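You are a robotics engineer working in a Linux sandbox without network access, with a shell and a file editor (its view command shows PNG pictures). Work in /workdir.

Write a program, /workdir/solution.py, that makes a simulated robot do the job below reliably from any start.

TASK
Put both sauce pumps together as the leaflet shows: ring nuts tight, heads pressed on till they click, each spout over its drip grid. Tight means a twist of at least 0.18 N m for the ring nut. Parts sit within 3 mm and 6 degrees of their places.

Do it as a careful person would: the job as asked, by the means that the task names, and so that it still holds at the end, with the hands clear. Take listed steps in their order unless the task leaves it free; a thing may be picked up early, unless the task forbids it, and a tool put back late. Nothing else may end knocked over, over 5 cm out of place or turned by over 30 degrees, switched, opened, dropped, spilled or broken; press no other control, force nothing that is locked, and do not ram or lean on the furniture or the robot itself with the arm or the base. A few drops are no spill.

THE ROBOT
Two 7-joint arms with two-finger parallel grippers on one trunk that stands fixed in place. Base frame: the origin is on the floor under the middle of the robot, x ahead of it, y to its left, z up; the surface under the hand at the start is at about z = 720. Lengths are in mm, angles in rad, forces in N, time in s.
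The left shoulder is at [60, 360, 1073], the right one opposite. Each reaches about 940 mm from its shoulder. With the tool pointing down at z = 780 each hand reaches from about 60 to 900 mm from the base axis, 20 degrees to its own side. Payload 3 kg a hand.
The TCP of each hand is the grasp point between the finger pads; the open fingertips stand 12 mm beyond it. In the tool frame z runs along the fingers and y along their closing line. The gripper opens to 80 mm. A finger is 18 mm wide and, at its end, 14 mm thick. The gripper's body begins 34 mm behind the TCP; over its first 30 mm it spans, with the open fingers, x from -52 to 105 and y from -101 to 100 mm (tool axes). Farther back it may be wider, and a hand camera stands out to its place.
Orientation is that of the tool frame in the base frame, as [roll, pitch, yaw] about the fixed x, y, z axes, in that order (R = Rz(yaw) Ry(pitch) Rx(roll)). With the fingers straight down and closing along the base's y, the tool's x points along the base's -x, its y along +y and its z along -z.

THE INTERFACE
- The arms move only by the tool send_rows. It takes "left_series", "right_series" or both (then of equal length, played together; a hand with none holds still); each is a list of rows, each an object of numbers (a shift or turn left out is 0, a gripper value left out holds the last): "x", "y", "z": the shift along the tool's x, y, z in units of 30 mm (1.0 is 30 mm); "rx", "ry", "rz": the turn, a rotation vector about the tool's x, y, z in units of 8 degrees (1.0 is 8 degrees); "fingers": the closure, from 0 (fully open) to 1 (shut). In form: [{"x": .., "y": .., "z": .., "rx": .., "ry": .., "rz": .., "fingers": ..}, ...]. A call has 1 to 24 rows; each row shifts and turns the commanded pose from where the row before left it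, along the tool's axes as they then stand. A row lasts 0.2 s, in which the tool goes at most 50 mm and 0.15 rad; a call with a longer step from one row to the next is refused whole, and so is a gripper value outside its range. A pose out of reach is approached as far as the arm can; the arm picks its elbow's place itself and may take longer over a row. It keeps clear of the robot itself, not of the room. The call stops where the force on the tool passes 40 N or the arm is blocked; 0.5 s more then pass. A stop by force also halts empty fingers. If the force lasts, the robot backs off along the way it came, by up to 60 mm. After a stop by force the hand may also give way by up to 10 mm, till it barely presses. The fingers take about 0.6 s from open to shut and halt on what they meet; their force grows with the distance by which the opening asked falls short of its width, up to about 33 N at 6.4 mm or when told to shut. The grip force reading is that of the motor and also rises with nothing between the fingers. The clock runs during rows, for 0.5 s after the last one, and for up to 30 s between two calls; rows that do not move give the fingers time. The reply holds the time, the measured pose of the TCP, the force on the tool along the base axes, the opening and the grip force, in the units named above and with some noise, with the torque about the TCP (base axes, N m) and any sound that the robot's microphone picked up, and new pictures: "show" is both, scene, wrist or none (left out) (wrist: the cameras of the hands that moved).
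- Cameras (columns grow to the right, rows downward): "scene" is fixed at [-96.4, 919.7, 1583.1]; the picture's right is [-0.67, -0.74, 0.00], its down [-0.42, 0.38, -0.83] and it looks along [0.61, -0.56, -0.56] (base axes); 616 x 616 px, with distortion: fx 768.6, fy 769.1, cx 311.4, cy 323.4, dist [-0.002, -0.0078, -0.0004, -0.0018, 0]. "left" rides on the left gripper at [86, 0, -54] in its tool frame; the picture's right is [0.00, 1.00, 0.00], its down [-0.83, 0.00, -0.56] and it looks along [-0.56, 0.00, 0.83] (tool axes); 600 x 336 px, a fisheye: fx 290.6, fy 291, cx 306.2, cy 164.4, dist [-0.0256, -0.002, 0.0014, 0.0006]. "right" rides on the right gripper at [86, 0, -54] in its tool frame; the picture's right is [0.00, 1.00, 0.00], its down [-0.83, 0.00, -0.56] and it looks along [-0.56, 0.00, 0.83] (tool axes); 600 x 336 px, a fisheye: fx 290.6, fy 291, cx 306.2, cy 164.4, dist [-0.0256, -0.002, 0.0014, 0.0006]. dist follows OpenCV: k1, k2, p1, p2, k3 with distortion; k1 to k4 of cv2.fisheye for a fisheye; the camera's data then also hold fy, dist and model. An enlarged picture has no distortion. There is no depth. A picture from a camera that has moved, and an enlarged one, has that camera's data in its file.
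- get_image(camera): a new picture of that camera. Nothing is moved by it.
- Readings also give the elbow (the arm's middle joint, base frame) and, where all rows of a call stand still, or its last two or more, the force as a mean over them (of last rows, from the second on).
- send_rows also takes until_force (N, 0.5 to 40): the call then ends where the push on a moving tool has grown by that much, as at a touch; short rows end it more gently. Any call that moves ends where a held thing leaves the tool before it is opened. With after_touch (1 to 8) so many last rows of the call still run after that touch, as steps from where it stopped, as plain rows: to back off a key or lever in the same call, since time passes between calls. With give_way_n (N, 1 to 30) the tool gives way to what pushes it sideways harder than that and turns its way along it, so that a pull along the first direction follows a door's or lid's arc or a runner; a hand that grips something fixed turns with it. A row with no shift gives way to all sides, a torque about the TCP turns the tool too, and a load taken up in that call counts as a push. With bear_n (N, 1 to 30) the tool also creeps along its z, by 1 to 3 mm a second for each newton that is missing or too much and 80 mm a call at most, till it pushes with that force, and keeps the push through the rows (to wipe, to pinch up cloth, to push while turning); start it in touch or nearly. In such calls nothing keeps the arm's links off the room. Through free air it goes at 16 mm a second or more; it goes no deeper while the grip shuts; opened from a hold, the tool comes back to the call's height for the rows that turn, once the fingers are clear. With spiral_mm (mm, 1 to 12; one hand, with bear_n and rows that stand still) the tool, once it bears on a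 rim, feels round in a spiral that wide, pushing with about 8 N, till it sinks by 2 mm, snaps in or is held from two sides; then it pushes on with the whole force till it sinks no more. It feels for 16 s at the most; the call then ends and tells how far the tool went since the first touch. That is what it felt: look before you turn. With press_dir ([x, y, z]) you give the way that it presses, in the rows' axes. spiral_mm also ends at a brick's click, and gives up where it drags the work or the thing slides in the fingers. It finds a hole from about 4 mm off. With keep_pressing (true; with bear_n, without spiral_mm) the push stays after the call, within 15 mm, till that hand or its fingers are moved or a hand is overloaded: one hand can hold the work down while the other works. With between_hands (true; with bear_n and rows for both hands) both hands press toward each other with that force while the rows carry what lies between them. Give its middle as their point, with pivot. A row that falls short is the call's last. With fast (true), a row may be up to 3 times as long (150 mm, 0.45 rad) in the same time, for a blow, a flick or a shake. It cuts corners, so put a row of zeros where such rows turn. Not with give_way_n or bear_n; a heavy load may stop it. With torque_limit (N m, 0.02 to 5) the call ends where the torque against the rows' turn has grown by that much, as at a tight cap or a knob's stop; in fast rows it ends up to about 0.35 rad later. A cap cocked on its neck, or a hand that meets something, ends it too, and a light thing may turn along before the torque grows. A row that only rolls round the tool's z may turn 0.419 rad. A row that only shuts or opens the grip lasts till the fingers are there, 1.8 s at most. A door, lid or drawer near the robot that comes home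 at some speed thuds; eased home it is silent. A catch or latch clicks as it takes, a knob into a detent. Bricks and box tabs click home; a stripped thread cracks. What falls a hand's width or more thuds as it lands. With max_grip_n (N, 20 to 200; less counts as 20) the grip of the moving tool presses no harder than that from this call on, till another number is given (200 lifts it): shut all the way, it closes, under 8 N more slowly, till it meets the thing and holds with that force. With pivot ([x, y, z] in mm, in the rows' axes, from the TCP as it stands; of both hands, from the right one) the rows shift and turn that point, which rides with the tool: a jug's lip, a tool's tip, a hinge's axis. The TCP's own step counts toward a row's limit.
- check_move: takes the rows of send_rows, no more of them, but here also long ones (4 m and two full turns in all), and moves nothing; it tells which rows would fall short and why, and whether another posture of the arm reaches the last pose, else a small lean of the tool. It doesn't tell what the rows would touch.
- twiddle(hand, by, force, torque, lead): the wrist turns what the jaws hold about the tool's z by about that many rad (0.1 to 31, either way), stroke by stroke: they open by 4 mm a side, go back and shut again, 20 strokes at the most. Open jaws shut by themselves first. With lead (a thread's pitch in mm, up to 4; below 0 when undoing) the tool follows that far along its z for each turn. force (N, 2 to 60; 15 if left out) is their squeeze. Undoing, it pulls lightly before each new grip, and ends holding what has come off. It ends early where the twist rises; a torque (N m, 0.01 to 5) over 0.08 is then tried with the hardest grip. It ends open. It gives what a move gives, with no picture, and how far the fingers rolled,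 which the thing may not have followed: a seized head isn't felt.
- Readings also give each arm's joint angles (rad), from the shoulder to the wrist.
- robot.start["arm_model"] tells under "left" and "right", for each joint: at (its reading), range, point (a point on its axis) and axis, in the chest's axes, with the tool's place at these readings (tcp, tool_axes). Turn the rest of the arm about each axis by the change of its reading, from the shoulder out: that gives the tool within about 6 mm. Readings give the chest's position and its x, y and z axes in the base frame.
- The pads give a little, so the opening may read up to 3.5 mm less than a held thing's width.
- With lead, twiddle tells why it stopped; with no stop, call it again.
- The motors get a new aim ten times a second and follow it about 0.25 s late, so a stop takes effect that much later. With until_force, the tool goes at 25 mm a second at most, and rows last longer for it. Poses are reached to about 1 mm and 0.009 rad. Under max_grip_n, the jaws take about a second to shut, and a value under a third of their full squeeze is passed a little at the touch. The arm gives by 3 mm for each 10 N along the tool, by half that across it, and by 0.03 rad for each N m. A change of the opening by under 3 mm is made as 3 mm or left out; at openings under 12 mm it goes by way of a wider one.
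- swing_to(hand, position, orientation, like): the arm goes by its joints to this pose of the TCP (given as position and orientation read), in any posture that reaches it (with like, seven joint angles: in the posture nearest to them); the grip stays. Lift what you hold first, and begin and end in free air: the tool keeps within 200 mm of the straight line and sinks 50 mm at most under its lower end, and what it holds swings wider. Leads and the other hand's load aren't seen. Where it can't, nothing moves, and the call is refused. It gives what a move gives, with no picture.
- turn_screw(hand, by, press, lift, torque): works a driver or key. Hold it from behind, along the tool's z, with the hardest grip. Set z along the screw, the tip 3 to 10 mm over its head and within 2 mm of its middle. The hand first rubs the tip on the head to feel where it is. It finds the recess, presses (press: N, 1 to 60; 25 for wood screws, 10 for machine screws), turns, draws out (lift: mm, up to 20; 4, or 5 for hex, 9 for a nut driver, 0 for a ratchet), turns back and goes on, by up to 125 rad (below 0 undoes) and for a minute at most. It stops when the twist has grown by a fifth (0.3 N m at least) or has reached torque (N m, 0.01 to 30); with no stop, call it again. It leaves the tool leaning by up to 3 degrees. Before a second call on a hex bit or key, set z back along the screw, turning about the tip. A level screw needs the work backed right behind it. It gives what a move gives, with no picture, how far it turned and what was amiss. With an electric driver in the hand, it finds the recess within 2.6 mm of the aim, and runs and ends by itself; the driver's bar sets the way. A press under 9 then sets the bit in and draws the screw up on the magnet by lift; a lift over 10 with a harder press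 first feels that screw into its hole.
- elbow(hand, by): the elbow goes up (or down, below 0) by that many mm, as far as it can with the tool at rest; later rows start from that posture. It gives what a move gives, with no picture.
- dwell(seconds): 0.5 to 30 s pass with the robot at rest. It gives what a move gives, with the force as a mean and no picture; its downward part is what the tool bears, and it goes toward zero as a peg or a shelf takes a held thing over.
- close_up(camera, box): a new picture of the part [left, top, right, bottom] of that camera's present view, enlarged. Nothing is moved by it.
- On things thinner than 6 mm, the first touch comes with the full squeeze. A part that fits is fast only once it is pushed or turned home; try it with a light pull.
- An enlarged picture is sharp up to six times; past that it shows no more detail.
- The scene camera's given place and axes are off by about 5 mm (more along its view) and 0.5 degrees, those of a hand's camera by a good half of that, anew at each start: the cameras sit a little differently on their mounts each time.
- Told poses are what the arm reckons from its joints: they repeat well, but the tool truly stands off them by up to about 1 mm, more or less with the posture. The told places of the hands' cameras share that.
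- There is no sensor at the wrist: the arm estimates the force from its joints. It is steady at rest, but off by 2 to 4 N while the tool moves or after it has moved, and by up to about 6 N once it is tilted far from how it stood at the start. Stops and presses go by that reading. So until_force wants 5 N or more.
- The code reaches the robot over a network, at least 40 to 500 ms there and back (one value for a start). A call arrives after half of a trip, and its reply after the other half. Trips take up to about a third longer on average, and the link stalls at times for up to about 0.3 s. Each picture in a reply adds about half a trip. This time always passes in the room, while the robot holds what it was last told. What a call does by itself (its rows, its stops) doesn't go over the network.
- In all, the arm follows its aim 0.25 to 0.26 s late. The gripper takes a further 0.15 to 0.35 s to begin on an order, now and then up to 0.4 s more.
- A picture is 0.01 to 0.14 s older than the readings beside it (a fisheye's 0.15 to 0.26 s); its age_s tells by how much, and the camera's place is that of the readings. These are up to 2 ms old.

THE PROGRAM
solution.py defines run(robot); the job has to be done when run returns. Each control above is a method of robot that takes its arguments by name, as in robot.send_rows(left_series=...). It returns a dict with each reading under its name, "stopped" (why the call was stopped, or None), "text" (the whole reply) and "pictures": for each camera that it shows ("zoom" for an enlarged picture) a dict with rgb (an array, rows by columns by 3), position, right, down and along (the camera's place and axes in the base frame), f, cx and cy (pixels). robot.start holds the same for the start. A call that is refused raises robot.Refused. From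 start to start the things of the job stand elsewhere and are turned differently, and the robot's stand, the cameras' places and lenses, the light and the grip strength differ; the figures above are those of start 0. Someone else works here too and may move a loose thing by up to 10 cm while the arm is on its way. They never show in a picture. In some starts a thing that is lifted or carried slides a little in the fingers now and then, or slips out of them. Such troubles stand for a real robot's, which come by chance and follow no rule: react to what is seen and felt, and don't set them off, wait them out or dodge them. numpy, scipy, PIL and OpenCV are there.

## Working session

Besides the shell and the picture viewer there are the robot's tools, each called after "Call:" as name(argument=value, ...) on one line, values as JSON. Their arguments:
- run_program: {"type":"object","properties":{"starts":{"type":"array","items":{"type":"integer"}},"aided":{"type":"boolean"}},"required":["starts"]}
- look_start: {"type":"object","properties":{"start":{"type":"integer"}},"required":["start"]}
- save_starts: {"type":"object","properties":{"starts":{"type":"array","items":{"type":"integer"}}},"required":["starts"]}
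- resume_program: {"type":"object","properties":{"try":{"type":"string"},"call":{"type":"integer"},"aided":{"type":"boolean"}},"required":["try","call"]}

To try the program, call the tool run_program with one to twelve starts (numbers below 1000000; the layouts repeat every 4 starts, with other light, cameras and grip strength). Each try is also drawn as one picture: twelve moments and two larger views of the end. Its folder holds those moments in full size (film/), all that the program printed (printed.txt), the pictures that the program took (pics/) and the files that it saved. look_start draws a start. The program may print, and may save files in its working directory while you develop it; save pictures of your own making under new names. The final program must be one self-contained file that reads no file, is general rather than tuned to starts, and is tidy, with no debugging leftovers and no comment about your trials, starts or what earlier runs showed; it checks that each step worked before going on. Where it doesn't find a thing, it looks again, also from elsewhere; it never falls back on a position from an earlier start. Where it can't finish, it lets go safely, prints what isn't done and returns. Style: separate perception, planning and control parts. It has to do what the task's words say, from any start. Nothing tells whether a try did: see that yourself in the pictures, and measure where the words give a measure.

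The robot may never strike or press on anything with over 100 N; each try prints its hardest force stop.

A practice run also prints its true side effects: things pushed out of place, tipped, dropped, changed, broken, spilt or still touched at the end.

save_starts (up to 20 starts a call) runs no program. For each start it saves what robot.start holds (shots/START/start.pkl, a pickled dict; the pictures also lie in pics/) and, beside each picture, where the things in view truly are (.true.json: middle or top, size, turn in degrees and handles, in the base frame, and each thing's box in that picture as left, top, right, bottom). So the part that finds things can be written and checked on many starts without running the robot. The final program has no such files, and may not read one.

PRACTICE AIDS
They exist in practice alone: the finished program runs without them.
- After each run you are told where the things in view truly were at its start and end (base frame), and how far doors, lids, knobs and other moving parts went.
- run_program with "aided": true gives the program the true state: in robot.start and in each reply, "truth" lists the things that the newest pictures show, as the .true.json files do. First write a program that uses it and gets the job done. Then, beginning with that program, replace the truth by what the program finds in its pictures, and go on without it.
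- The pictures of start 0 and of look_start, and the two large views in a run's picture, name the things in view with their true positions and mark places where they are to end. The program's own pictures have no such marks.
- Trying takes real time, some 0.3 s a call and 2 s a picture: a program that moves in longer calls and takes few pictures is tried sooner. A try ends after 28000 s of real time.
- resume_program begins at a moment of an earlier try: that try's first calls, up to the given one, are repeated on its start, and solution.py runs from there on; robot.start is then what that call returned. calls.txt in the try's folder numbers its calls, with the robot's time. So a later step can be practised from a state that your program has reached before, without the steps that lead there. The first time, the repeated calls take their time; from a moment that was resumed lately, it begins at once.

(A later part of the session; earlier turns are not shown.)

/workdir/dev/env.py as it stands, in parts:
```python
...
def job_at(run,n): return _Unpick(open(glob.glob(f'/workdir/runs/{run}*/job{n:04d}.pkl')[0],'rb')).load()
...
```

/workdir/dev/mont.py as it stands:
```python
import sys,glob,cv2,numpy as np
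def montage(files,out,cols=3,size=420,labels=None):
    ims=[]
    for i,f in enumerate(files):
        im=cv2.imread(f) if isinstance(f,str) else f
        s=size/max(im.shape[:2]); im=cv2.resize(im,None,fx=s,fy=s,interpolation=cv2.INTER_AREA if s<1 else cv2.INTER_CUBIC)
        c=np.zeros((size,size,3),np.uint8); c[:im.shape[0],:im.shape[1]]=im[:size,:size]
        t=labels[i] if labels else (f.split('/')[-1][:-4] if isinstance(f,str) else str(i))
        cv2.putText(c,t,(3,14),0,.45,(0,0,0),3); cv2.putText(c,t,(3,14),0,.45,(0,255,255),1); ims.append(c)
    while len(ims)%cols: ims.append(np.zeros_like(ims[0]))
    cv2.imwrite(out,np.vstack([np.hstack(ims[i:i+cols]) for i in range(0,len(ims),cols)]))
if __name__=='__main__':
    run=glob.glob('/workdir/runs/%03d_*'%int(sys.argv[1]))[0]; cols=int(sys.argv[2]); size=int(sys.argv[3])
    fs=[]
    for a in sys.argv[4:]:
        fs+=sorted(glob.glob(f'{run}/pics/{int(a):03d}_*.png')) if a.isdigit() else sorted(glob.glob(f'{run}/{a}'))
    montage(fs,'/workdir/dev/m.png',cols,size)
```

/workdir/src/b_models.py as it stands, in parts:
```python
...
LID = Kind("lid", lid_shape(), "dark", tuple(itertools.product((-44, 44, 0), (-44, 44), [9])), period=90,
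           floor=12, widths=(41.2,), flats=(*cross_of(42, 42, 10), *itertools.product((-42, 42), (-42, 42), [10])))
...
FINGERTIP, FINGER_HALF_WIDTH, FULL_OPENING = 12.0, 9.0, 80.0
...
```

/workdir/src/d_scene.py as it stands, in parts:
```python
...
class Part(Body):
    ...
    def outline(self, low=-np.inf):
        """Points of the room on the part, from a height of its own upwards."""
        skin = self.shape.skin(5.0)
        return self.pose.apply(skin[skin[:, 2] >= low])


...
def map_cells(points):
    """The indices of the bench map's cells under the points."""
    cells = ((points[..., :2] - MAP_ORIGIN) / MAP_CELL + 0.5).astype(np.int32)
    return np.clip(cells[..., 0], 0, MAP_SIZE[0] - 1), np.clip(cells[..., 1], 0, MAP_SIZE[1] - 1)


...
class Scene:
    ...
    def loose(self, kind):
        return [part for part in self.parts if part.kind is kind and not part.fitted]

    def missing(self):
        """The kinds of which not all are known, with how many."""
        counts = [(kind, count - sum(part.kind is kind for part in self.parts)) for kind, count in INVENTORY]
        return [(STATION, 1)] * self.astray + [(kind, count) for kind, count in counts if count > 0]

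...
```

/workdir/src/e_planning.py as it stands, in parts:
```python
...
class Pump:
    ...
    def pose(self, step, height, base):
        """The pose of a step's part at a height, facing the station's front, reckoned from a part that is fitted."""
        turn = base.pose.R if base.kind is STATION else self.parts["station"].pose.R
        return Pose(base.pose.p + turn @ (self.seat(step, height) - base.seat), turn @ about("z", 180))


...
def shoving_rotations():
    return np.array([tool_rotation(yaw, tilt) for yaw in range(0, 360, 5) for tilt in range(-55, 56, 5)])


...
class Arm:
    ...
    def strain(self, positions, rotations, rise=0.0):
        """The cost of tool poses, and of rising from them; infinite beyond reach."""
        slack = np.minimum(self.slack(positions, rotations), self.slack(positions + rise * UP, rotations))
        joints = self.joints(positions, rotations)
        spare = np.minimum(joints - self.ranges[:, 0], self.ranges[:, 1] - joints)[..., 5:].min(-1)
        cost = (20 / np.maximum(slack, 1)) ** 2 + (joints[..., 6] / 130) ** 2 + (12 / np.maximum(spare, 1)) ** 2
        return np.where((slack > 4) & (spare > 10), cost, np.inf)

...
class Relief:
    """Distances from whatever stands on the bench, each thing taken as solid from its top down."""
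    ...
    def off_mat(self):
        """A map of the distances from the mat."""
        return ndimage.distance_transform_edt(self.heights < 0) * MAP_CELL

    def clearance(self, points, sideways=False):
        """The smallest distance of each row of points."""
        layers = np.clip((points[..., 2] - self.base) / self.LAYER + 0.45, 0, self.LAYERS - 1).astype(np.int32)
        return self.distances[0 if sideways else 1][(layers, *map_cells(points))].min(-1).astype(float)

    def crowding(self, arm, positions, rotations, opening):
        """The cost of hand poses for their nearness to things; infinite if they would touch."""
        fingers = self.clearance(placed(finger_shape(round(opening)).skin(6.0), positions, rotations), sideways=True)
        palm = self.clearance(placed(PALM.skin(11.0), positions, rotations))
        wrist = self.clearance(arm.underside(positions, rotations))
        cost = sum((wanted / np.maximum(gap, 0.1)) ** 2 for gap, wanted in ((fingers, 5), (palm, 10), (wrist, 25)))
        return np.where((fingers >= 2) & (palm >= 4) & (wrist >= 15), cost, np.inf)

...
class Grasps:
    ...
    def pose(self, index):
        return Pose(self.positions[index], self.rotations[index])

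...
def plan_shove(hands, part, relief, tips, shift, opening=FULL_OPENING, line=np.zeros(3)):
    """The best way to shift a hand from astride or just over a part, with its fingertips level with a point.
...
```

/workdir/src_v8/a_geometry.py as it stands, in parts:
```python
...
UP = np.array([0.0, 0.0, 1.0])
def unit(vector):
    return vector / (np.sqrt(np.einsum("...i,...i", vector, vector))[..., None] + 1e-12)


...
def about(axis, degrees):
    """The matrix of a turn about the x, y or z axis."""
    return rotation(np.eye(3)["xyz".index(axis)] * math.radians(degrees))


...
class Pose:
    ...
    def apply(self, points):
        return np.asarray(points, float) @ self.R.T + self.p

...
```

```bash
cd /workdir; sed -n 466,577p src/e_planning.py; cat src/f_control.py
```

```text
def plan_move(hands, scene, part, goal):
    """The transfers that take a part to its goal, after any that set hindering neighbours aside.

    Their cost is infinite if there is no way."""
    route = plan_any_route(hands, part, goal, Relief(scene, part, *goal.passed))
    loose = [other for other in scene.parts if other is not part and not other.fitted and not other.kind.stand]
    loose.sort(key=lambda other: min(other.pose.distance(part.pose), other.pose.distance(goal.pose)))
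    for group in [[other] for other in loose[:5]] + [loose[:2], loose[:4]]:
        if route_cost(route) > (3 + len(group)) * TRANSFER_COST:
            freed = plan_any_route(hands, part, goal, Relief(scene, part, *group, *goal.passed))
            if route_cost(freed) + len(group) * (TRANSFER_COST + 1) < route_cost(route):
                asides = [plan_aside(hands, scene, neighbour, freed) for neighbour in group]
                route = min(route, asides + freed, key=route_cost) if all(asides) else route
    return route


def hand_cost(hand, tool, relief):
    """The cost of one pose of a hand that is about to let go."""
    crowding = relief.crowding(hand.arm, tool.p[None], tool.R[None], hand.gape)[0]
    return float(hand.arm.strain(tool.p, tool.R, rise=60) + crowding)


def plan_put_back(hand, scene, origin):
    """Where to stand the load as it now lies in the hand: where it came from, or on a free spot."""
    kind, relief = hand.load.kind, Relief(scene, hand.load)
    spots = [origin] + ([] if kind.stand else free_spots(kind, relief, 6))
    goals = [spot @ Pose(R=about("z", yaw)) for spot in spots for yaw in range(0, 360, kind.period or 20)]
    return min(goals, key=lambda goal: hand_cost(hand, hand.holding(goal), relief) + goal.distance(origin) / 100
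               + goal.angle(origin) / 100)


@functools.lru_cache(maxsize=None)
def looking_poses():
    """Tool poses about a point that have it in the camera's picture, with the directions and lengths of their sight."""
    positions, rotations, sights, spans = [], [], [], []
    for yaw, tilt in itertools.product(range(0, 360, YAW_STEP), range(-40, 21, 10)):
        turn = tool_rotation(yaw, tilt)
        for angle, span in itertools.product(np.radians([20, 30, 40]), (150, 190, 240, 300, 380)):
            sight = turn @ [-math.sin(angle), 0, math.cos(angle)]
            positions.append(-span * sight - turn @ LENS)
            rotations.append(turn)
            sights.append(sight)
            spans.append(span)
    return np.array(positions), np.array(rotations), np.array(sights), np.array(spans)


def plan_look(arm, point, relief, like, slant=30.0, span=190, avoid=(), hang=FINGERTIP):
    """A tool pose that sees a point from about that slant and span, and not along the sights to avoid.

    like is the rotation that it should keep near to."""
    offsets, rotations, sights, spans = looking_poses()
    positions = point + offsets
    slants = np.degrees(np.arccos(np.minimum(-sights[:, 2], 1)))
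    turn = np.degrees(np.arccos(np.clip((np.einsum("nij,ij->n", rotations, like) - 1) / 2, -1, 1)))
    costs = arm.strain(positions, rotations) + (np.log(spans / span) / 0.4) ** 2 + turn / 30
    costs += ((slants - slant) / (3 + slant / 2)) ** 2
    for sight in avoid:
        costs += 25 * np.exp((sights @ sight - 1) / 0.08)
    costs[positions[:, 2] - hang < relief.base + TALLEST_PART + 10] = np.inf
    best = np.argsort(costs)[:400]
    hand = np.vstack([finger_shape(round(FULL_OPENING)).skin(10.0), PALM.skin(20.0)])
    room = relief.clearance(placed(hand, positions[best], rotations[best]) - (hang - FINGERTIP) * UP)
    room = np.minimum(room, relief.clearance(arm.underside(positions[best], rotations[best])))
    surface = np.append(point[:2], max(point[2], relief.base + relief.heights[map_cells(point)]))
    costs = costs[best] + np.where(room < 20, np.inf, 0) + 12 * relief.hiding(surface, surface - sights[best])
    index = best[costs.argmin()]
    return Pose(positions[index], rotations[index]) if np.isfinite(costs.min()) else None


def sweep(start, end, turn, bow):
    """Poses from start to end that turn by so many degrees about the upright and bow sideways by so much."""
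    unturned, side = end.turned(about("z", -turn), end.p), np.cross(UP, unit((end.p - start.p) * [1, 1, 0]))
    count = math.ceil(max((start.distance(end) + abs(bow)) / 24, (abs(turn) + start.angle(unturned)) / 6, 1))
    poses = [(share, start.towards(unturned, share)) for share in np.linspace(0, 1, count + 1)]
    return [pose.turned(about("z", share * turn), pose.p).shifted(4 * share * (1 - share) * bow * side)
            for share, pose in poses]


def plan_carry(arm, relief, start, end, points):
    """The poses by which a loaded hand that fills the points keeps low and over the near, bare mat; or none."""
    tops = ndimage.maximum_filter(relief.heights, int(2 * CARRY_GAP / MAP_CELL) + 1)
    littered = ndimage.distance_transform_edt((relief.heights >= 0) & (relief.heights < 1)) * MAP_CELL < 35
    least, ways = relief.base + np.maximum(tops + CARRY_GAP, CARRY_HEIGHT), [(np.inf, [])]
    turn = wrap(end.yaw - start.yaw)
    for turn, bow in itertools.product((turn, turn - math.copysign(360, turn)), range(-120, 121, 30)):
        poses = sweep(start, end, turn, bow)
        positions, rotations = np.array([pose.p for pose in poses]), np.array([pose.R for pose in poses])
        cloud = np.hstack([placed(points, positions, rotations), arm.underside(positions, rotations)])
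        heights = positions[:, 2] + (least[map_cells(cloud)] - cloud[..., 2]).max(1)
        heights[[0, -1]] = np.maximum(heights[[0, -1]], [start.p[2], end.p[2]])
        apart = np.abs(np.subtract.outer(*[np.arange(len(poses))] * 2))
        positions[:, 2] = (heights - 25 * np.maximum(apart - 1, 0)).max(1)
        jumps = np.abs(np.diff(arm.wrist(positions, rotations)[1])).max() > 30
        if np.isfinite(arm.strain(positions, rotations)).all() and not jumps:
            cells = map_cells(positions)
            remote = np.linalg.norm((positions - arm.shoulder)[:, :2], axis=1) > EASY_REACH
            hazard = 4 * littered[cells].sum() + 8 * (relief.heights[cells] < 0).sum() + 16 * remote.sum()
            cost = positions[:, 2].mean() + 2 * len(poses) + hazard
            ways.append((cost, [Pose(*pose) for pose in zip(positions, rotations)] + [end]))
    return min(ways, key=lambda way: way[0])[1]


def plan_way(arm, relief, start, end, points):
    """The two poses between which a hand that fills the points has to swing on its way; none if it can go straight."""
    poses = [start.towards(end, share) for share in np.linspace(0, 1, 12)]
    cloud = np.array([pose.apply(points) for pose in poses])
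    if start.distance(end) < 200 and start.angle(end) < 50:
        room = relief.clearance(cloud)
        if room.min() >= min(15, max(min(room[0], room[-1]) - 1, 4)):
            return []
    height = relief.top + SWING_SAG + max(pose.p[2] - held[:, 2].min() for pose, held in zip(poses, cloud))
    return [arm.within_reach(pose.raised(max(height - pose.p[2], 0))) for pose in (start, end)]


# ======================================================================================
# CONTROL 1: one hand
# ======================================================================================

ROWS_PER_CALL, SHIFT_UNIT, TURN_UNIT = 24, 30.0, math.radians(8)
TOUCH_FORCE, LIGHT_GRIP, FULL_GRIP, SQUEEZE = 7.0, 20, 200, 4.5


class Setback(Exception):
    """Something has not gone as planned, and the step has to be taken up anew."""


class Slip(Setback):
    """The load has left the fingers."""


class Refusal(Setback):
    """The robot has refused a call."""


def row_between(start, end):
    step = start.inverse() @ end
    values = np.r_[step.p / SHIFT_UNIT, rotation_vector(step.R) / TURN_UNIT]
    return dict(zip(("x", "y", "z", "rx", "ry", "rz"), values.tolist()))


class Hand:
    """An arm with its gripper, its camera and the part that it holds (load, at hold in the tool's frame).

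    pose is where the tool is read to be, aim where it is reckoned to have been sent; gape is how far the
    fingers were last opened, grip how far apart they were when they last shut."""

    def __init__(self, robot, side):
        self.robot, self.side, self.arm = robot, side, Arm(robot.start, side)
        self.load, self.hold, self.slipped, self.parked, self.clicked = None, None, False, False, False
        self.read(robot.start)
        self.aim, self.gape, self.grip = self.pose, FULL_OPENING, 0.0
        picture = robot.start["pictures"][side]
        told = self.pose.inverse() @ camera_pose(picture)
        self.lens, self.mount = Pose(LENS, told.R), Pose(told.p - LENS)
        self.focal, self.centre = picture["f"], np.array([picture["cx"], picture["cy"]])
        self.frame = np.array(np.shape(picture["rgb"])[1::-1])

    def read(self, reply):
        names = "position", "orientation", "grip_width", "contact_force", "moment"
        position, orientation, self.opening, force, moment = (reply[f"{self.side}_{name}"] for name in names)
        self.pose = Pose(position, Rotation.from_euler("xyz", orientation).as_matrix())
        self.force, self.moment = np.array(force), np.array(moment)
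        self.clicked |= any(sound in reply["text"].partition("heard")[2] for sound in ("snap", "click"))
        if self.load:
            self.load.pose = self.pose @ self.hold

    def order(self, control, **arguments):
        """Calls one of the robot's motions and returns why it was stopped, if it was."""
        try:
            reply = control(**arguments)
        except self.robot.Refused as refusal:
            raise Refusal(f"the {self.side} arm refused a move: {refusal}") from refusal
        self.read(reply)
        if self.load and not self.slipped and (self.opening < self.grip - 2 or "left the tool" in reply["text"]):
            self.aim, self.slipped = self.pose, True
            raise Slip(f"the {self.load.kind.name} slipped out of the fingers")
        return reply["stopped"]

    def send(self, rows, **options):
        return self.order(self.robot.send_rows, **{self.side + "_series": rows}, **options)

    def follow(self, poses, **options):
        """Takes the tool through the poses, a row for each."""
        for first in range(0, len(poses), ROWS_PER_CALL):
            leg = [self.aim] + poses[first:first + ROWS_PER_CALL]
            stopped = self.send([row_between(start, end) for start, end in zip(leg, leg[1:])], **options)
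            drifted = stopped or options or self.pose.distance(leg[-1]) > 3
            self.aim = self.pose if drifted else leg[-1].towards(self.pose, 0.35)
            if stopped:
                return stopped
        return None

    def glide(self, goals, step=30.0, **options):
        """Goes straight from pose to pose, by up to that many millimetres a row."""
        poses = []
        for start, end in zip([self.aim] + goals, goals):
            count = math.ceil(max(start.distance(end) / step, start.angle(end) / 6.5, 1))
            poses += [start.towards(end, (row + 1) / count) for row in range(count)]
        return self.follow(poses, **options)

    def move(self, *goals):
        """Goes straight from pose to pose through free air."""
        if self.glide(list(goals), 36):
            raise Setback(f"the {self.side} hand met something on its way")

    def trim(self, goal, tolerance=0.6):
        """Goes to a pose and corrects what the arm's friction leaves over, unless the tool bears on something."""
        free = self.force
        for _ in range(3):
            off = self.pose.distance(goal) > tolerance or self.pose.angle(goal) > 0.6 * tolerance
            if off and np.linalg.norm(self.force - free) < TOUCH_FORCE:
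                self.move(goal)
        if self.pose.distance(goal) > 4 or self.pose.angle(goal) > 3:
            raise Setback(f"the {self.side} hand does not get where it is sent")

    def feel(self, goal, step=2.0, force=TOUCH_FORCE):
        """Creeps towards a pose and returns whether it touched something."""
        return bool(self.glide([goal], step, until_force=force))

    def press(self, force, rows=1, **options):
        """Bears straight down with that force."""
        self.send([{}] * rows, bear_n=force, press_dir=(-self.pose.R[2]).tolist(), **options)
        self.aim = self.pose

    def rub(self, goal, force):
        """Goes straight to a pose while bearing down with that force."""
        self.glide([goal], 4.0, bear_n=force, press_dir=(-self.pose.R[2]).tolist())

    def orbit(self, start, end, centre, pace, **options):
        """Goes from one pose to another round the upright through centre, by so many degrees a row."""
        turn = wrap(end.yaw - start.yaw)
        shares = np.linspace(0, 1, math.ceil(abs(turn) / pace - 0.01) + 1)[1:]
        return self.follow([start.turned(about("z", share * turn), centre) for share in shares], **options)

    def swing(self, goal, splits=2):
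        """Goes by the joints to a pose, in the arm's best posture; in halves, if they find no way there at once."""
        self.parked, like = False, np.radians(self.arm.joints(goal.p, goal.R)).tolist()
        try:
            stopped = self.order(self.robot.swing_to, hand=self.side, position=goal.p.tolist(), like=like,
                                 orientation=Rotation.from_matrix(goal.R).as_euler("xyz").tolist())
        except Refusal:
            if not splits:
                return self.move(goal)
            self.swing(self.arm.halfway(self.pose, goal), splits - 1)
            return self.swing(goal, splits - 1)
        self.aim = self.pose if stopped else goal
        if stopped:
            raise Setback(f"the {self.side} hand met something on its way")

    def settle(self):
        for _ in range(4):
            before = self.pose
            self.send([{}])
            if self.pose.distance(before) < 0.25:
                return

    def open(self, gape):
        self.load, self.slipped, self.gape = None, False, min(gape, FULL_OPENING)
        if abs(self.opening - self.gape) > 1.5:
            self.send([{"fingers": 1 - self.gape / FULL_OPENING}])

    def shut(self, width, force=None):
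        """Grips something of that width: with a given force, or else by shutting just enough to hold it."""
        least = 0 if force else width - SQUEEZE
        self.send([{"fingers": 1 - least / FULL_OPENING}], max_grip_n=force or FULL_GRIP)
        self.grip = self.opening
        if abs(self.grip - width) > SQUEEZE - 1.3:
            raise Setback(f"the {self.side} fingers shut to {self.grip:.0f} mm on a part of {width:.0f} mm")

    def regrip(self):
        """Shuts a little further, which gives away fingers that a stop has halted as their load slipped out."""
        self.send([{"fingers": 1 - (self.grip - SQUEEZE) / FULL_OPENING}])

    def pinch(self):
        """Shuts lightly on whatever is between the fingers."""
        self.send([{"fingers": 1}], max_grip_n=LIGHT_GRIP)

    def grab(self, part, width):
        """Grips a part, which draws it to the middle between the fingers."""
        self.shut(width)
        self.carry(part)
        self.hold = self.hold.shifted([0, -self.hold.p[1], 0])

    def carry(self, part):
        """Takes note of where the part lies in the hand."""
        self.load, self.hold = part, self.pose.inverse() @ part.pose

    def holding(self, pose):
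        """The tool's pose that has the load at this pose."""
        return pose @ self.hold.inverse()

    def outline(self):
        """Points on the hand and its load, in the tool's frame."""
        points = [finger_shape(round(self.opening)).skin(10.0), PALM.skin(20.0)]
        return np.vstack(points + ([self.hold.apply(self.load.shape.skin(8.0))] if self.load else []))

    def photograph(self, points=None):
        """An enlarged view of the points, or of the whole middle of the camera's picture."""
        self.settle()
        middle, half = self.frame / 2, self.frame[1] / 2
        if points is not None:
            local = (self.pose @ self.mount @ self.lens).local(points)
            angles = np.arctan2(np.linalg.norm(local[:, :2], axis=1), local[:, 2])
            pixels = np.clip(self.centre + self.focal * angles[:, None] * unit(local[:, :2]), 0, self.frame)
            half = min(max(np.ptp(pixels, axis=0).max() / 2 + 8, self.frame[0] / 12), half)
            middle = np.clip((pixels.min(0) + pixels.max(0)) / 2, half, self.frame - half)
        reply = self.robot.close_up(camera=self.side, box=[int(edge) for edge in (*(middle - half), *(middle + half))])
        return View(reply["pictures"]["zoom"], self.pose, self.opening, self.mount)
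```

```bash
cd /workdir; cat src/g_bench.py
```

```text
# ======================================================================================
# CONTROL 2: looking at, taking and bringing things
# ======================================================================================

REST_PLACE = np.array([430.0, 450.0, 1060.0])
SURVEY = {"right": [((740, -100, 730), 400, 0, -10), ((770, 90, 750), 400, 30, 12), ((740, -60, 730), 400, -25, 5)],
          "left": [((730, 30, 740), 400, -20, 0), ((780, 190, 770), 350, 35, 18), ((760, 190, 750), 380, 0, -14),
                   ((780, 220, 770), 350, -45, 8), ((750, 470, 730), 400, 0, -10), ((750, 470, 730), 400, 28, 8)]}
SURVEY_TURNS = (0, 30, -30, 15, -15)


class Bench:
    """Both hands at work on the scene. origin is where the last part was picked up, target the tool's pose
    for the work in hand."""

    def __init__(self, robot):
        self.hands, self.scene = [Hand(robot, "right"), Hand(robot, "left")], Scene()
        self.origin = self.target = None

    def go(self, hand, goal):
        """Takes a hand to a pose, over whatever stands between."""
        if self.scene.ground is None:
            return hand.swing(goal)
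        trip, hand.parked = (hand.arm, Relief(self.scene, hand.load), hand.pose, goal, hand.outline()), False
        way = plan_carry(*trip) if hand.load else []
        note("carry", len(way), np.array([hand.load and (pose @ hand.hold).p[2] - self.scene.height for pose in way[::3]]).round()) if hand.load else 0  #dev
        if way:
            return hand.move(*way)
        way = plan_way(*trip)
        if way:
            if hand.pose.distance(way[0]) > 3:
                hand.move(way[0])
            hand.swing(way[1])
        if hand.pose.distance(goal) > 3 or not way:
            hand.move(goal)

    def park(self, hand):
        if not hand.parked:
            self.go(hand, Pose(REST_PLACE * [1, hand.arm.sign, 1], tool_rotation(0, 0)))
            hand.parked = True

    def travel(self, hand, goal):
        """Takes a hand to a pose with the other one out of the way."""
        self.park(self.hands[hand is self.hands[0]])
        self.go(hand, goal)

    def look_at(self, hand, point, like=None, **wishes):
        """Brings a hand to where its camera sees the point."""
        like = hand.pose.R if like is None else like
        pose = plan_look(hand.arm, point, Relief(self.scene, hand.load), like, **wishes)
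        if pose is None:
            raise Setback(f"the {hand.side} camera has no way to look at a part")
        self.travel(hand, pose)

    def look_round(self, hand, turn):
        """Views of the hand's share of the bench, from a series of poses turned by so many degrees."""
        views = []
        for point, span, yaw, tilt in SURVEY[hand.side]:
            attitude = tool_rotation(yaw + turn, tilt)
            self.travel(hand, Pose(point - attitude @ (LENS + span * hand.lens.axis), attitude))
            views.append(hand.photograph())
        return views

    def survey(self):
        """Looks the bench over with both cameras till everything is found, and returns the last views."""
        for turn in SURVEY_TURNS:
            views = []
            for hand in self.hands:
                own = self.look_round(hand, turn)
                if not turn:
                    align_on_fingers(own, hand.opening)
                views += own
            self.scene.discover(views, [(hand.mount, Pose(hand.mount.p)) for hand in self.hands])
            note("survey", [kind.name for kind, _ in self.scene.missing()], self.scene.height, views)  #dev
            if not self.scene.missing():
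                break
        return views

    def seek(self, turn):
        """Looks for what is missing: from several sides where it was last seen, then all over the bench.

        Doubtful sightings count only once there is nowhere else to look."""
        scene, views, found = self.scene, [], []
        near, scene.last_seen = scene.last_seen, None
        while near is not None and scene.missing() and len(views) < 4:
            hand = min(self.hands, key=lambda hand: np.linalg.norm(near - hand.arm.shoulder) + 60 * hand.parked)
            self.look_at(hand, near, span=340, avoid=[unit(near - view.camera.p) for view in views])
            views.append(hand.photograph())
            if len(views) > 1:
                found = scene.recover(views, near[:2] - 130, near[:2] + 130)
        if scene.missing():
            views, (low, high) = [view for hand in self.hands for view in self.look_round(hand, turn)], scene.area
            scene.admit(found + scene.recover(views, low - [0, 100], high + [40, 100]))

    def confirm(self, part, view, reach):
        """Corrects a standing part's pose from a view, if it is within reach of where it is thought to be."""
        before = part.pose
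        score = find_standing(part, view, self.scene, reach)
        note("confirm", part, view, self.scene.bodies(), before, score)  #dev
        if score < part.kind.sure - 0.1:
            self.scene.forget(part)
            raise Setback(f"the {part.kind.name} is not where it was")
        if part.pose.angle(before) > 90:
            raise Setback(f"the {part.kind.name} lies the other way up")

    def straddle(self, transfer):
        """Brings the open fingers round a part."""
        hand, part = transfer.hand, transfer.part
        self.target = part.pose @ transfer.grasp
        self.look_at(hand, part.middle, self.target.R, span=240)
        self.confirm(part, hand.photograph(), 5)
        hand.open(transfer.width + 2 * FINGER_PLAY)
        rise = depth_of_grasp(part, part.pose @ transfer.grasp) + 20
        self.travel(hand, (part.pose @ transfer.grasp).raised(rise))
        self.confirm(part, hand.photograph(part.outline()), 3)
        grasp = part.pose @ transfer.grasp
        hand.trim(grasp.raised(rise - 10), 1.0)
        if hand.feel(grasp, 4.0):
            self.scene.forget(part)
            raise Setback(f"the fingers met something beside the {part.kind.name}")

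    def take(self, transfer):
        """Picks a part up."""
        hand, part = transfer.hand, transfer.part
        self.straddle(transfer)
        self.origin = part.pose
        try:
            hand.trim(part.pose @ transfer.grasp, 0.8)
            hand.grab(part, transfer.width)
        except Setback:
            self.scene.forget(part)
            raise
        hand.move(hand.pose.raised(30))

    def check_load(self, hand, view, reach):
        """Corrects where the load lies in the hand, if the view shows enough of it."""
        part = hand.load
        if view.exposure(part, self.scene.bodies()) > 0.3:
            before = part.pose  #dev
            score = find_in_hand(part, view, self.scene.bodies(part), reach)  #dev
            find_in_hand(part, view, self.scene.bodies(part), reach)  #final
            note("in hand", part, view, self.scene.bodies(), before, score)  #dev
            hand.carry(part)

    def let_go(self, hand, part):
        """Opens the fingers a little and draws them up clear of the part."""
        hand.open(hand.gape)
        hand.move(hand.pose.raised(max(depth_of_grasp(part, hand.pose), 10) + 25))

    def set_down(self, hand, spot):
        """Stands the load on a spot."""
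        part, self.target = hand.load, hand.holding(spot)
        self.travel(hand, hand.holding(spot.raised(25)))
        self.check_load(hand, hand.photograph(part.outline()), 9)
        hand.trim(hand.holding(spot.raised(6)), 0.7)
        hand.feel(hand.holding(spot.raised(-4)), 1.0)
        self.let_go(hand, part)
        part.pose = spot
        self.confirm(part, hand.photograph(part.outline()), 5)

    def shove(self, transfer):
        """Tips a part over or draws it along, and looks where it has come to lie."""
        hand, part, shift = transfer.hand, transfer.part, transfer.goal.p - transfer.part.pose.p
        self.straddle(transfer)
        self.scene.forget(part)
        if transfer.way == "rub":
            hand.feel(hand.aim.raised(-FINGERTIP - 4), 1.0, force=5)
            hand.rub(hand.aim.shifted(shift), 6)
        elif transfer.way == "haul":
            hand.pinch()
            start, end = hand.aim, hand.aim.shifted(shift)
            hand.glide([start.raised(5), end.raised(5), end], 4.0, until_force=TOUCH_FORCE)
        else:
            hand.feel(hand.aim.shifted(shift), 4.0)
        self.let_go(hand, part)
        self.seek(0)

    def turn_over(self, giving, taking):
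        """Passes an upside-down part from hand to hand in the air, and stands it on the mat."""
        giver, taker, part, ways = giving.hand, taking.hand, giving.part, {}
        taker.open(taking.width + 2 * FINGER_PLAY)
        self.take(giving)
        for transfer in (giving, taking):
            hand, tool = transfer.hand, transfer.goal @ transfer.grasp
            outward = np.array([0, 100.0 * hand.arm.sign, 0])
            ways[hand] = [Pose(tool.p + 2 * outward, sideways(hand).T @ tool.R), tool.shifted(outward)]
            self.go(hand, ways[hand][0])
        try:
            giver.move(ways[giver][1], giving.goal @ giving.grasp)
            taker.move(ways[taker][1])
            self.check_load(giver, giver.photograph(part.outline()), 9)
            taker.trim(part.pose @ taking.grasp @ Pose(-40 * UP))
            if taker.feel(part.pose @ taking.grasp, 4.0):
                raise Setback(f"the fingers met something beside the {part.kind.name}")
            taker.grab(part, taking.width)
            self.origin = self.origin @ part.kind.flip
            giver.open(giver.gape)
        finally:
            for hand in sorted(ways, key=lambda hand: hand.load is not None):
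                if not hand.load:
                    hand.open(hand.gape)
                hand.move(*ways[hand][::-1])
        self.set_down(taker, plan_put_back(taker, self.scene, self.origin))

    def fetch(self, kind, goal):
        """Takes up a part of that kind in a way that suits the goal, and returns that transfer."""
        for _ in range(8):
            routes = {part: plan_move(self.hands, self.scene, part, goal) for part in self.scene.loose(kind)}
            if not routes:
                raise Setback(f"no {kind.name} is to be seen")
            part, route = min(routes.items(), key=lambda item: route_cost(item[1]))
            note("route", route)  #dev
            if not np.isfinite(route_cost(route)):
                self.scene.forget(part)
                break
            if route[0].way == "pass":
                self.turn_over(*route)
            elif route[0].way != "carry":
                self.shove(route[0])
            else:
                self.take(route[0])
                if len(route) == 1:
                    return route[0]
                self.set_down(route[0].hand, route[0].goal)
        raise Setback(f"there is no way to bring the {kind.name} to its place")

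    def free_hands(self):
        """Draws the hands up out of the work and puts back what they hold."""
        for hand in self.hands:
            if hand.slipped:
                self.scene.forget(hand.load)
            if hand.slipped or not hand.load:
                hand.open(hand.gape)
            rise = min(Relief(self.scene, hand.load).top + 10 - hand.pose.apply(hand.outline())[:, 2].min(), 100)
            if rise > 0:
                hand.move(hand.arm.within_reach(hand.pose.raised(rise)))
            if hand.load:
                hand.regrip()
                self.set_down(hand, plan_put_back(hand, self.scene, self.origin))
```

```bash
cd /workdir/dev; cat > t63.py <<'E'
from env import *
job=job_at('039_start11',209); sc=job.bench.scene; hands=job.bench.hands
print([ (p.kind.name,p.pose.p.round(),p.fitted) for p in sc.parts if p.kind is LID], sc.missing())
part=sc.loose(LID)[0]; relief=Relief(sc,part)
print('off mat', relief.off_mat[map_cells(part.middle)], 'h',sc.height)
shoulder = min((hand.arm.shoulder for hand in hands), key=lambda point: np.linalg.norm(point - part.middle))
inward=unit((shoulder - part.middle) * [1, 1, 0])
print(np.linalg.norm((shoulder-part.middle)[:2]))
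for turn in (0,35,-35,70,-70):
    shift=70*about('z',turn)@inward
    swept = np.vstack([part.outline() + share * shift + 5 * UP for share in (0.4, 0.7, 1)])
    print(turn,'swept',relief.clearance(swept,sideways=True), relief.off_mat[map_cells(part.middle + np.outer([0, 1], shift))])
    for tips in part.pose.apply(np.array(part.kind.flats) + FINGERTIP * UP):
        rot=shoving_rotations(); pos=tips-FINGERTIP*rot[:,:,2]
        h=hands[1]; c=h.arm.strain(pos,rot,rise=60); w=np.flatnonzero(np.isfinite(c))
        cr=relief.crowding(h.arm,pos[w]-5*UP,rot[w],14) if len(w) else np.zeros(0)
        print('   ',tips.round(),len(w),np.isfinite(cr).sum(), plan_shove(hands,part,relief,tips,shift,14).cost)
im=np.clip(relief.heights*2+60,0,255).astype(np.uint8); im=cv2.cvtColor(im,cv2.COLOR_GRAY2BGR)
c=map_cells(part.outline()); im[c]=(0,0,255); cv2.imwrite('m.png',cv2.resize(im[::-1,::-1],None,fx=1.5,fy=1.5))
E
python3 t63.py
```

```text
[('lid', array([851., 253., 808.]), True), ('lid', array([966., 422., 723.]), False)] []
off mat 6.0 h 723.0136187443985
908.6141876208746
0 swept 0.0 [6. 0.]
    [971. 464. 745.] 0 0 inf
    [962. 381. 745.] 0 0 inf
    [925. 427. 745.] 175 0 inf
    [1008.  418.  745.] 0 0 inf
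    [1004.  376.  745.] 0 0 inf
    [920. 385. 745.] 207 0 inf
    [1013.  459.  745.] 0 0 inf
    [929. 469. 745.] 131 3 inf
35 swept 0.0 [6. 0.]
    [971. 464. 745.] 0 0 inf
    [962. 381. 745.] 0 0 inf
    [925. 427. 745.] 175 0 inf
    [1008.  418.  745.] 0 0 inf
    [1004.  376.  745.] 0 0 inf
    [920. 385. 745.] 207 0 inf
    [1013.  459.  745.] 0 0 inf
    [929. 469. 745.] 131 3 inf
-35 swept 0.0 [6. 0.]
    [971. 464. 745.] 0 0 inf
    [962. 381. 745.] 0 0 inf
    [925. 427. 745.] 175 0 inf
    [1008.  418.  745.] 0 0 inf
    [1004.  376.  745.] 0 0 inf
    [920. 385. 745.] 207 0 inf
    [1013.  459.  745.] 0 0 inf
    [929. 469. 745.] 131 3 inf
70 swept 0.0 [ 6. 22.]
    [971. 464. 745.] 0 0 inf
    [962. 381. 745.] 0 0 inf
    [925. 427. 745.] 175 0 inf
    [1008.  418.  745.] 0 0 inf
    [1004.  376.  745.] 0 0 inf
    [920. 385. 745.] 207 0 inf
    [1013.  459.  745.] 0 0 inf
    [929. 469. 745.] 131 3 inf
-70 swept 0.0 [ 6. 12.]
    [971. 464. 745.] 0 0 inf
    [962. 381. 745.] 0 0 inf
    [925. 427. 745.] 175 0 inf
    [1008.  418.  745.] 0 0 inf
    [1004.  376.  745.] 0 0 inf
    [920. 385. 745.] 207 0 inf
    [1013.  459.  745.] 0 0 inf
    [929. 469. 745.] 131 3 inf
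```

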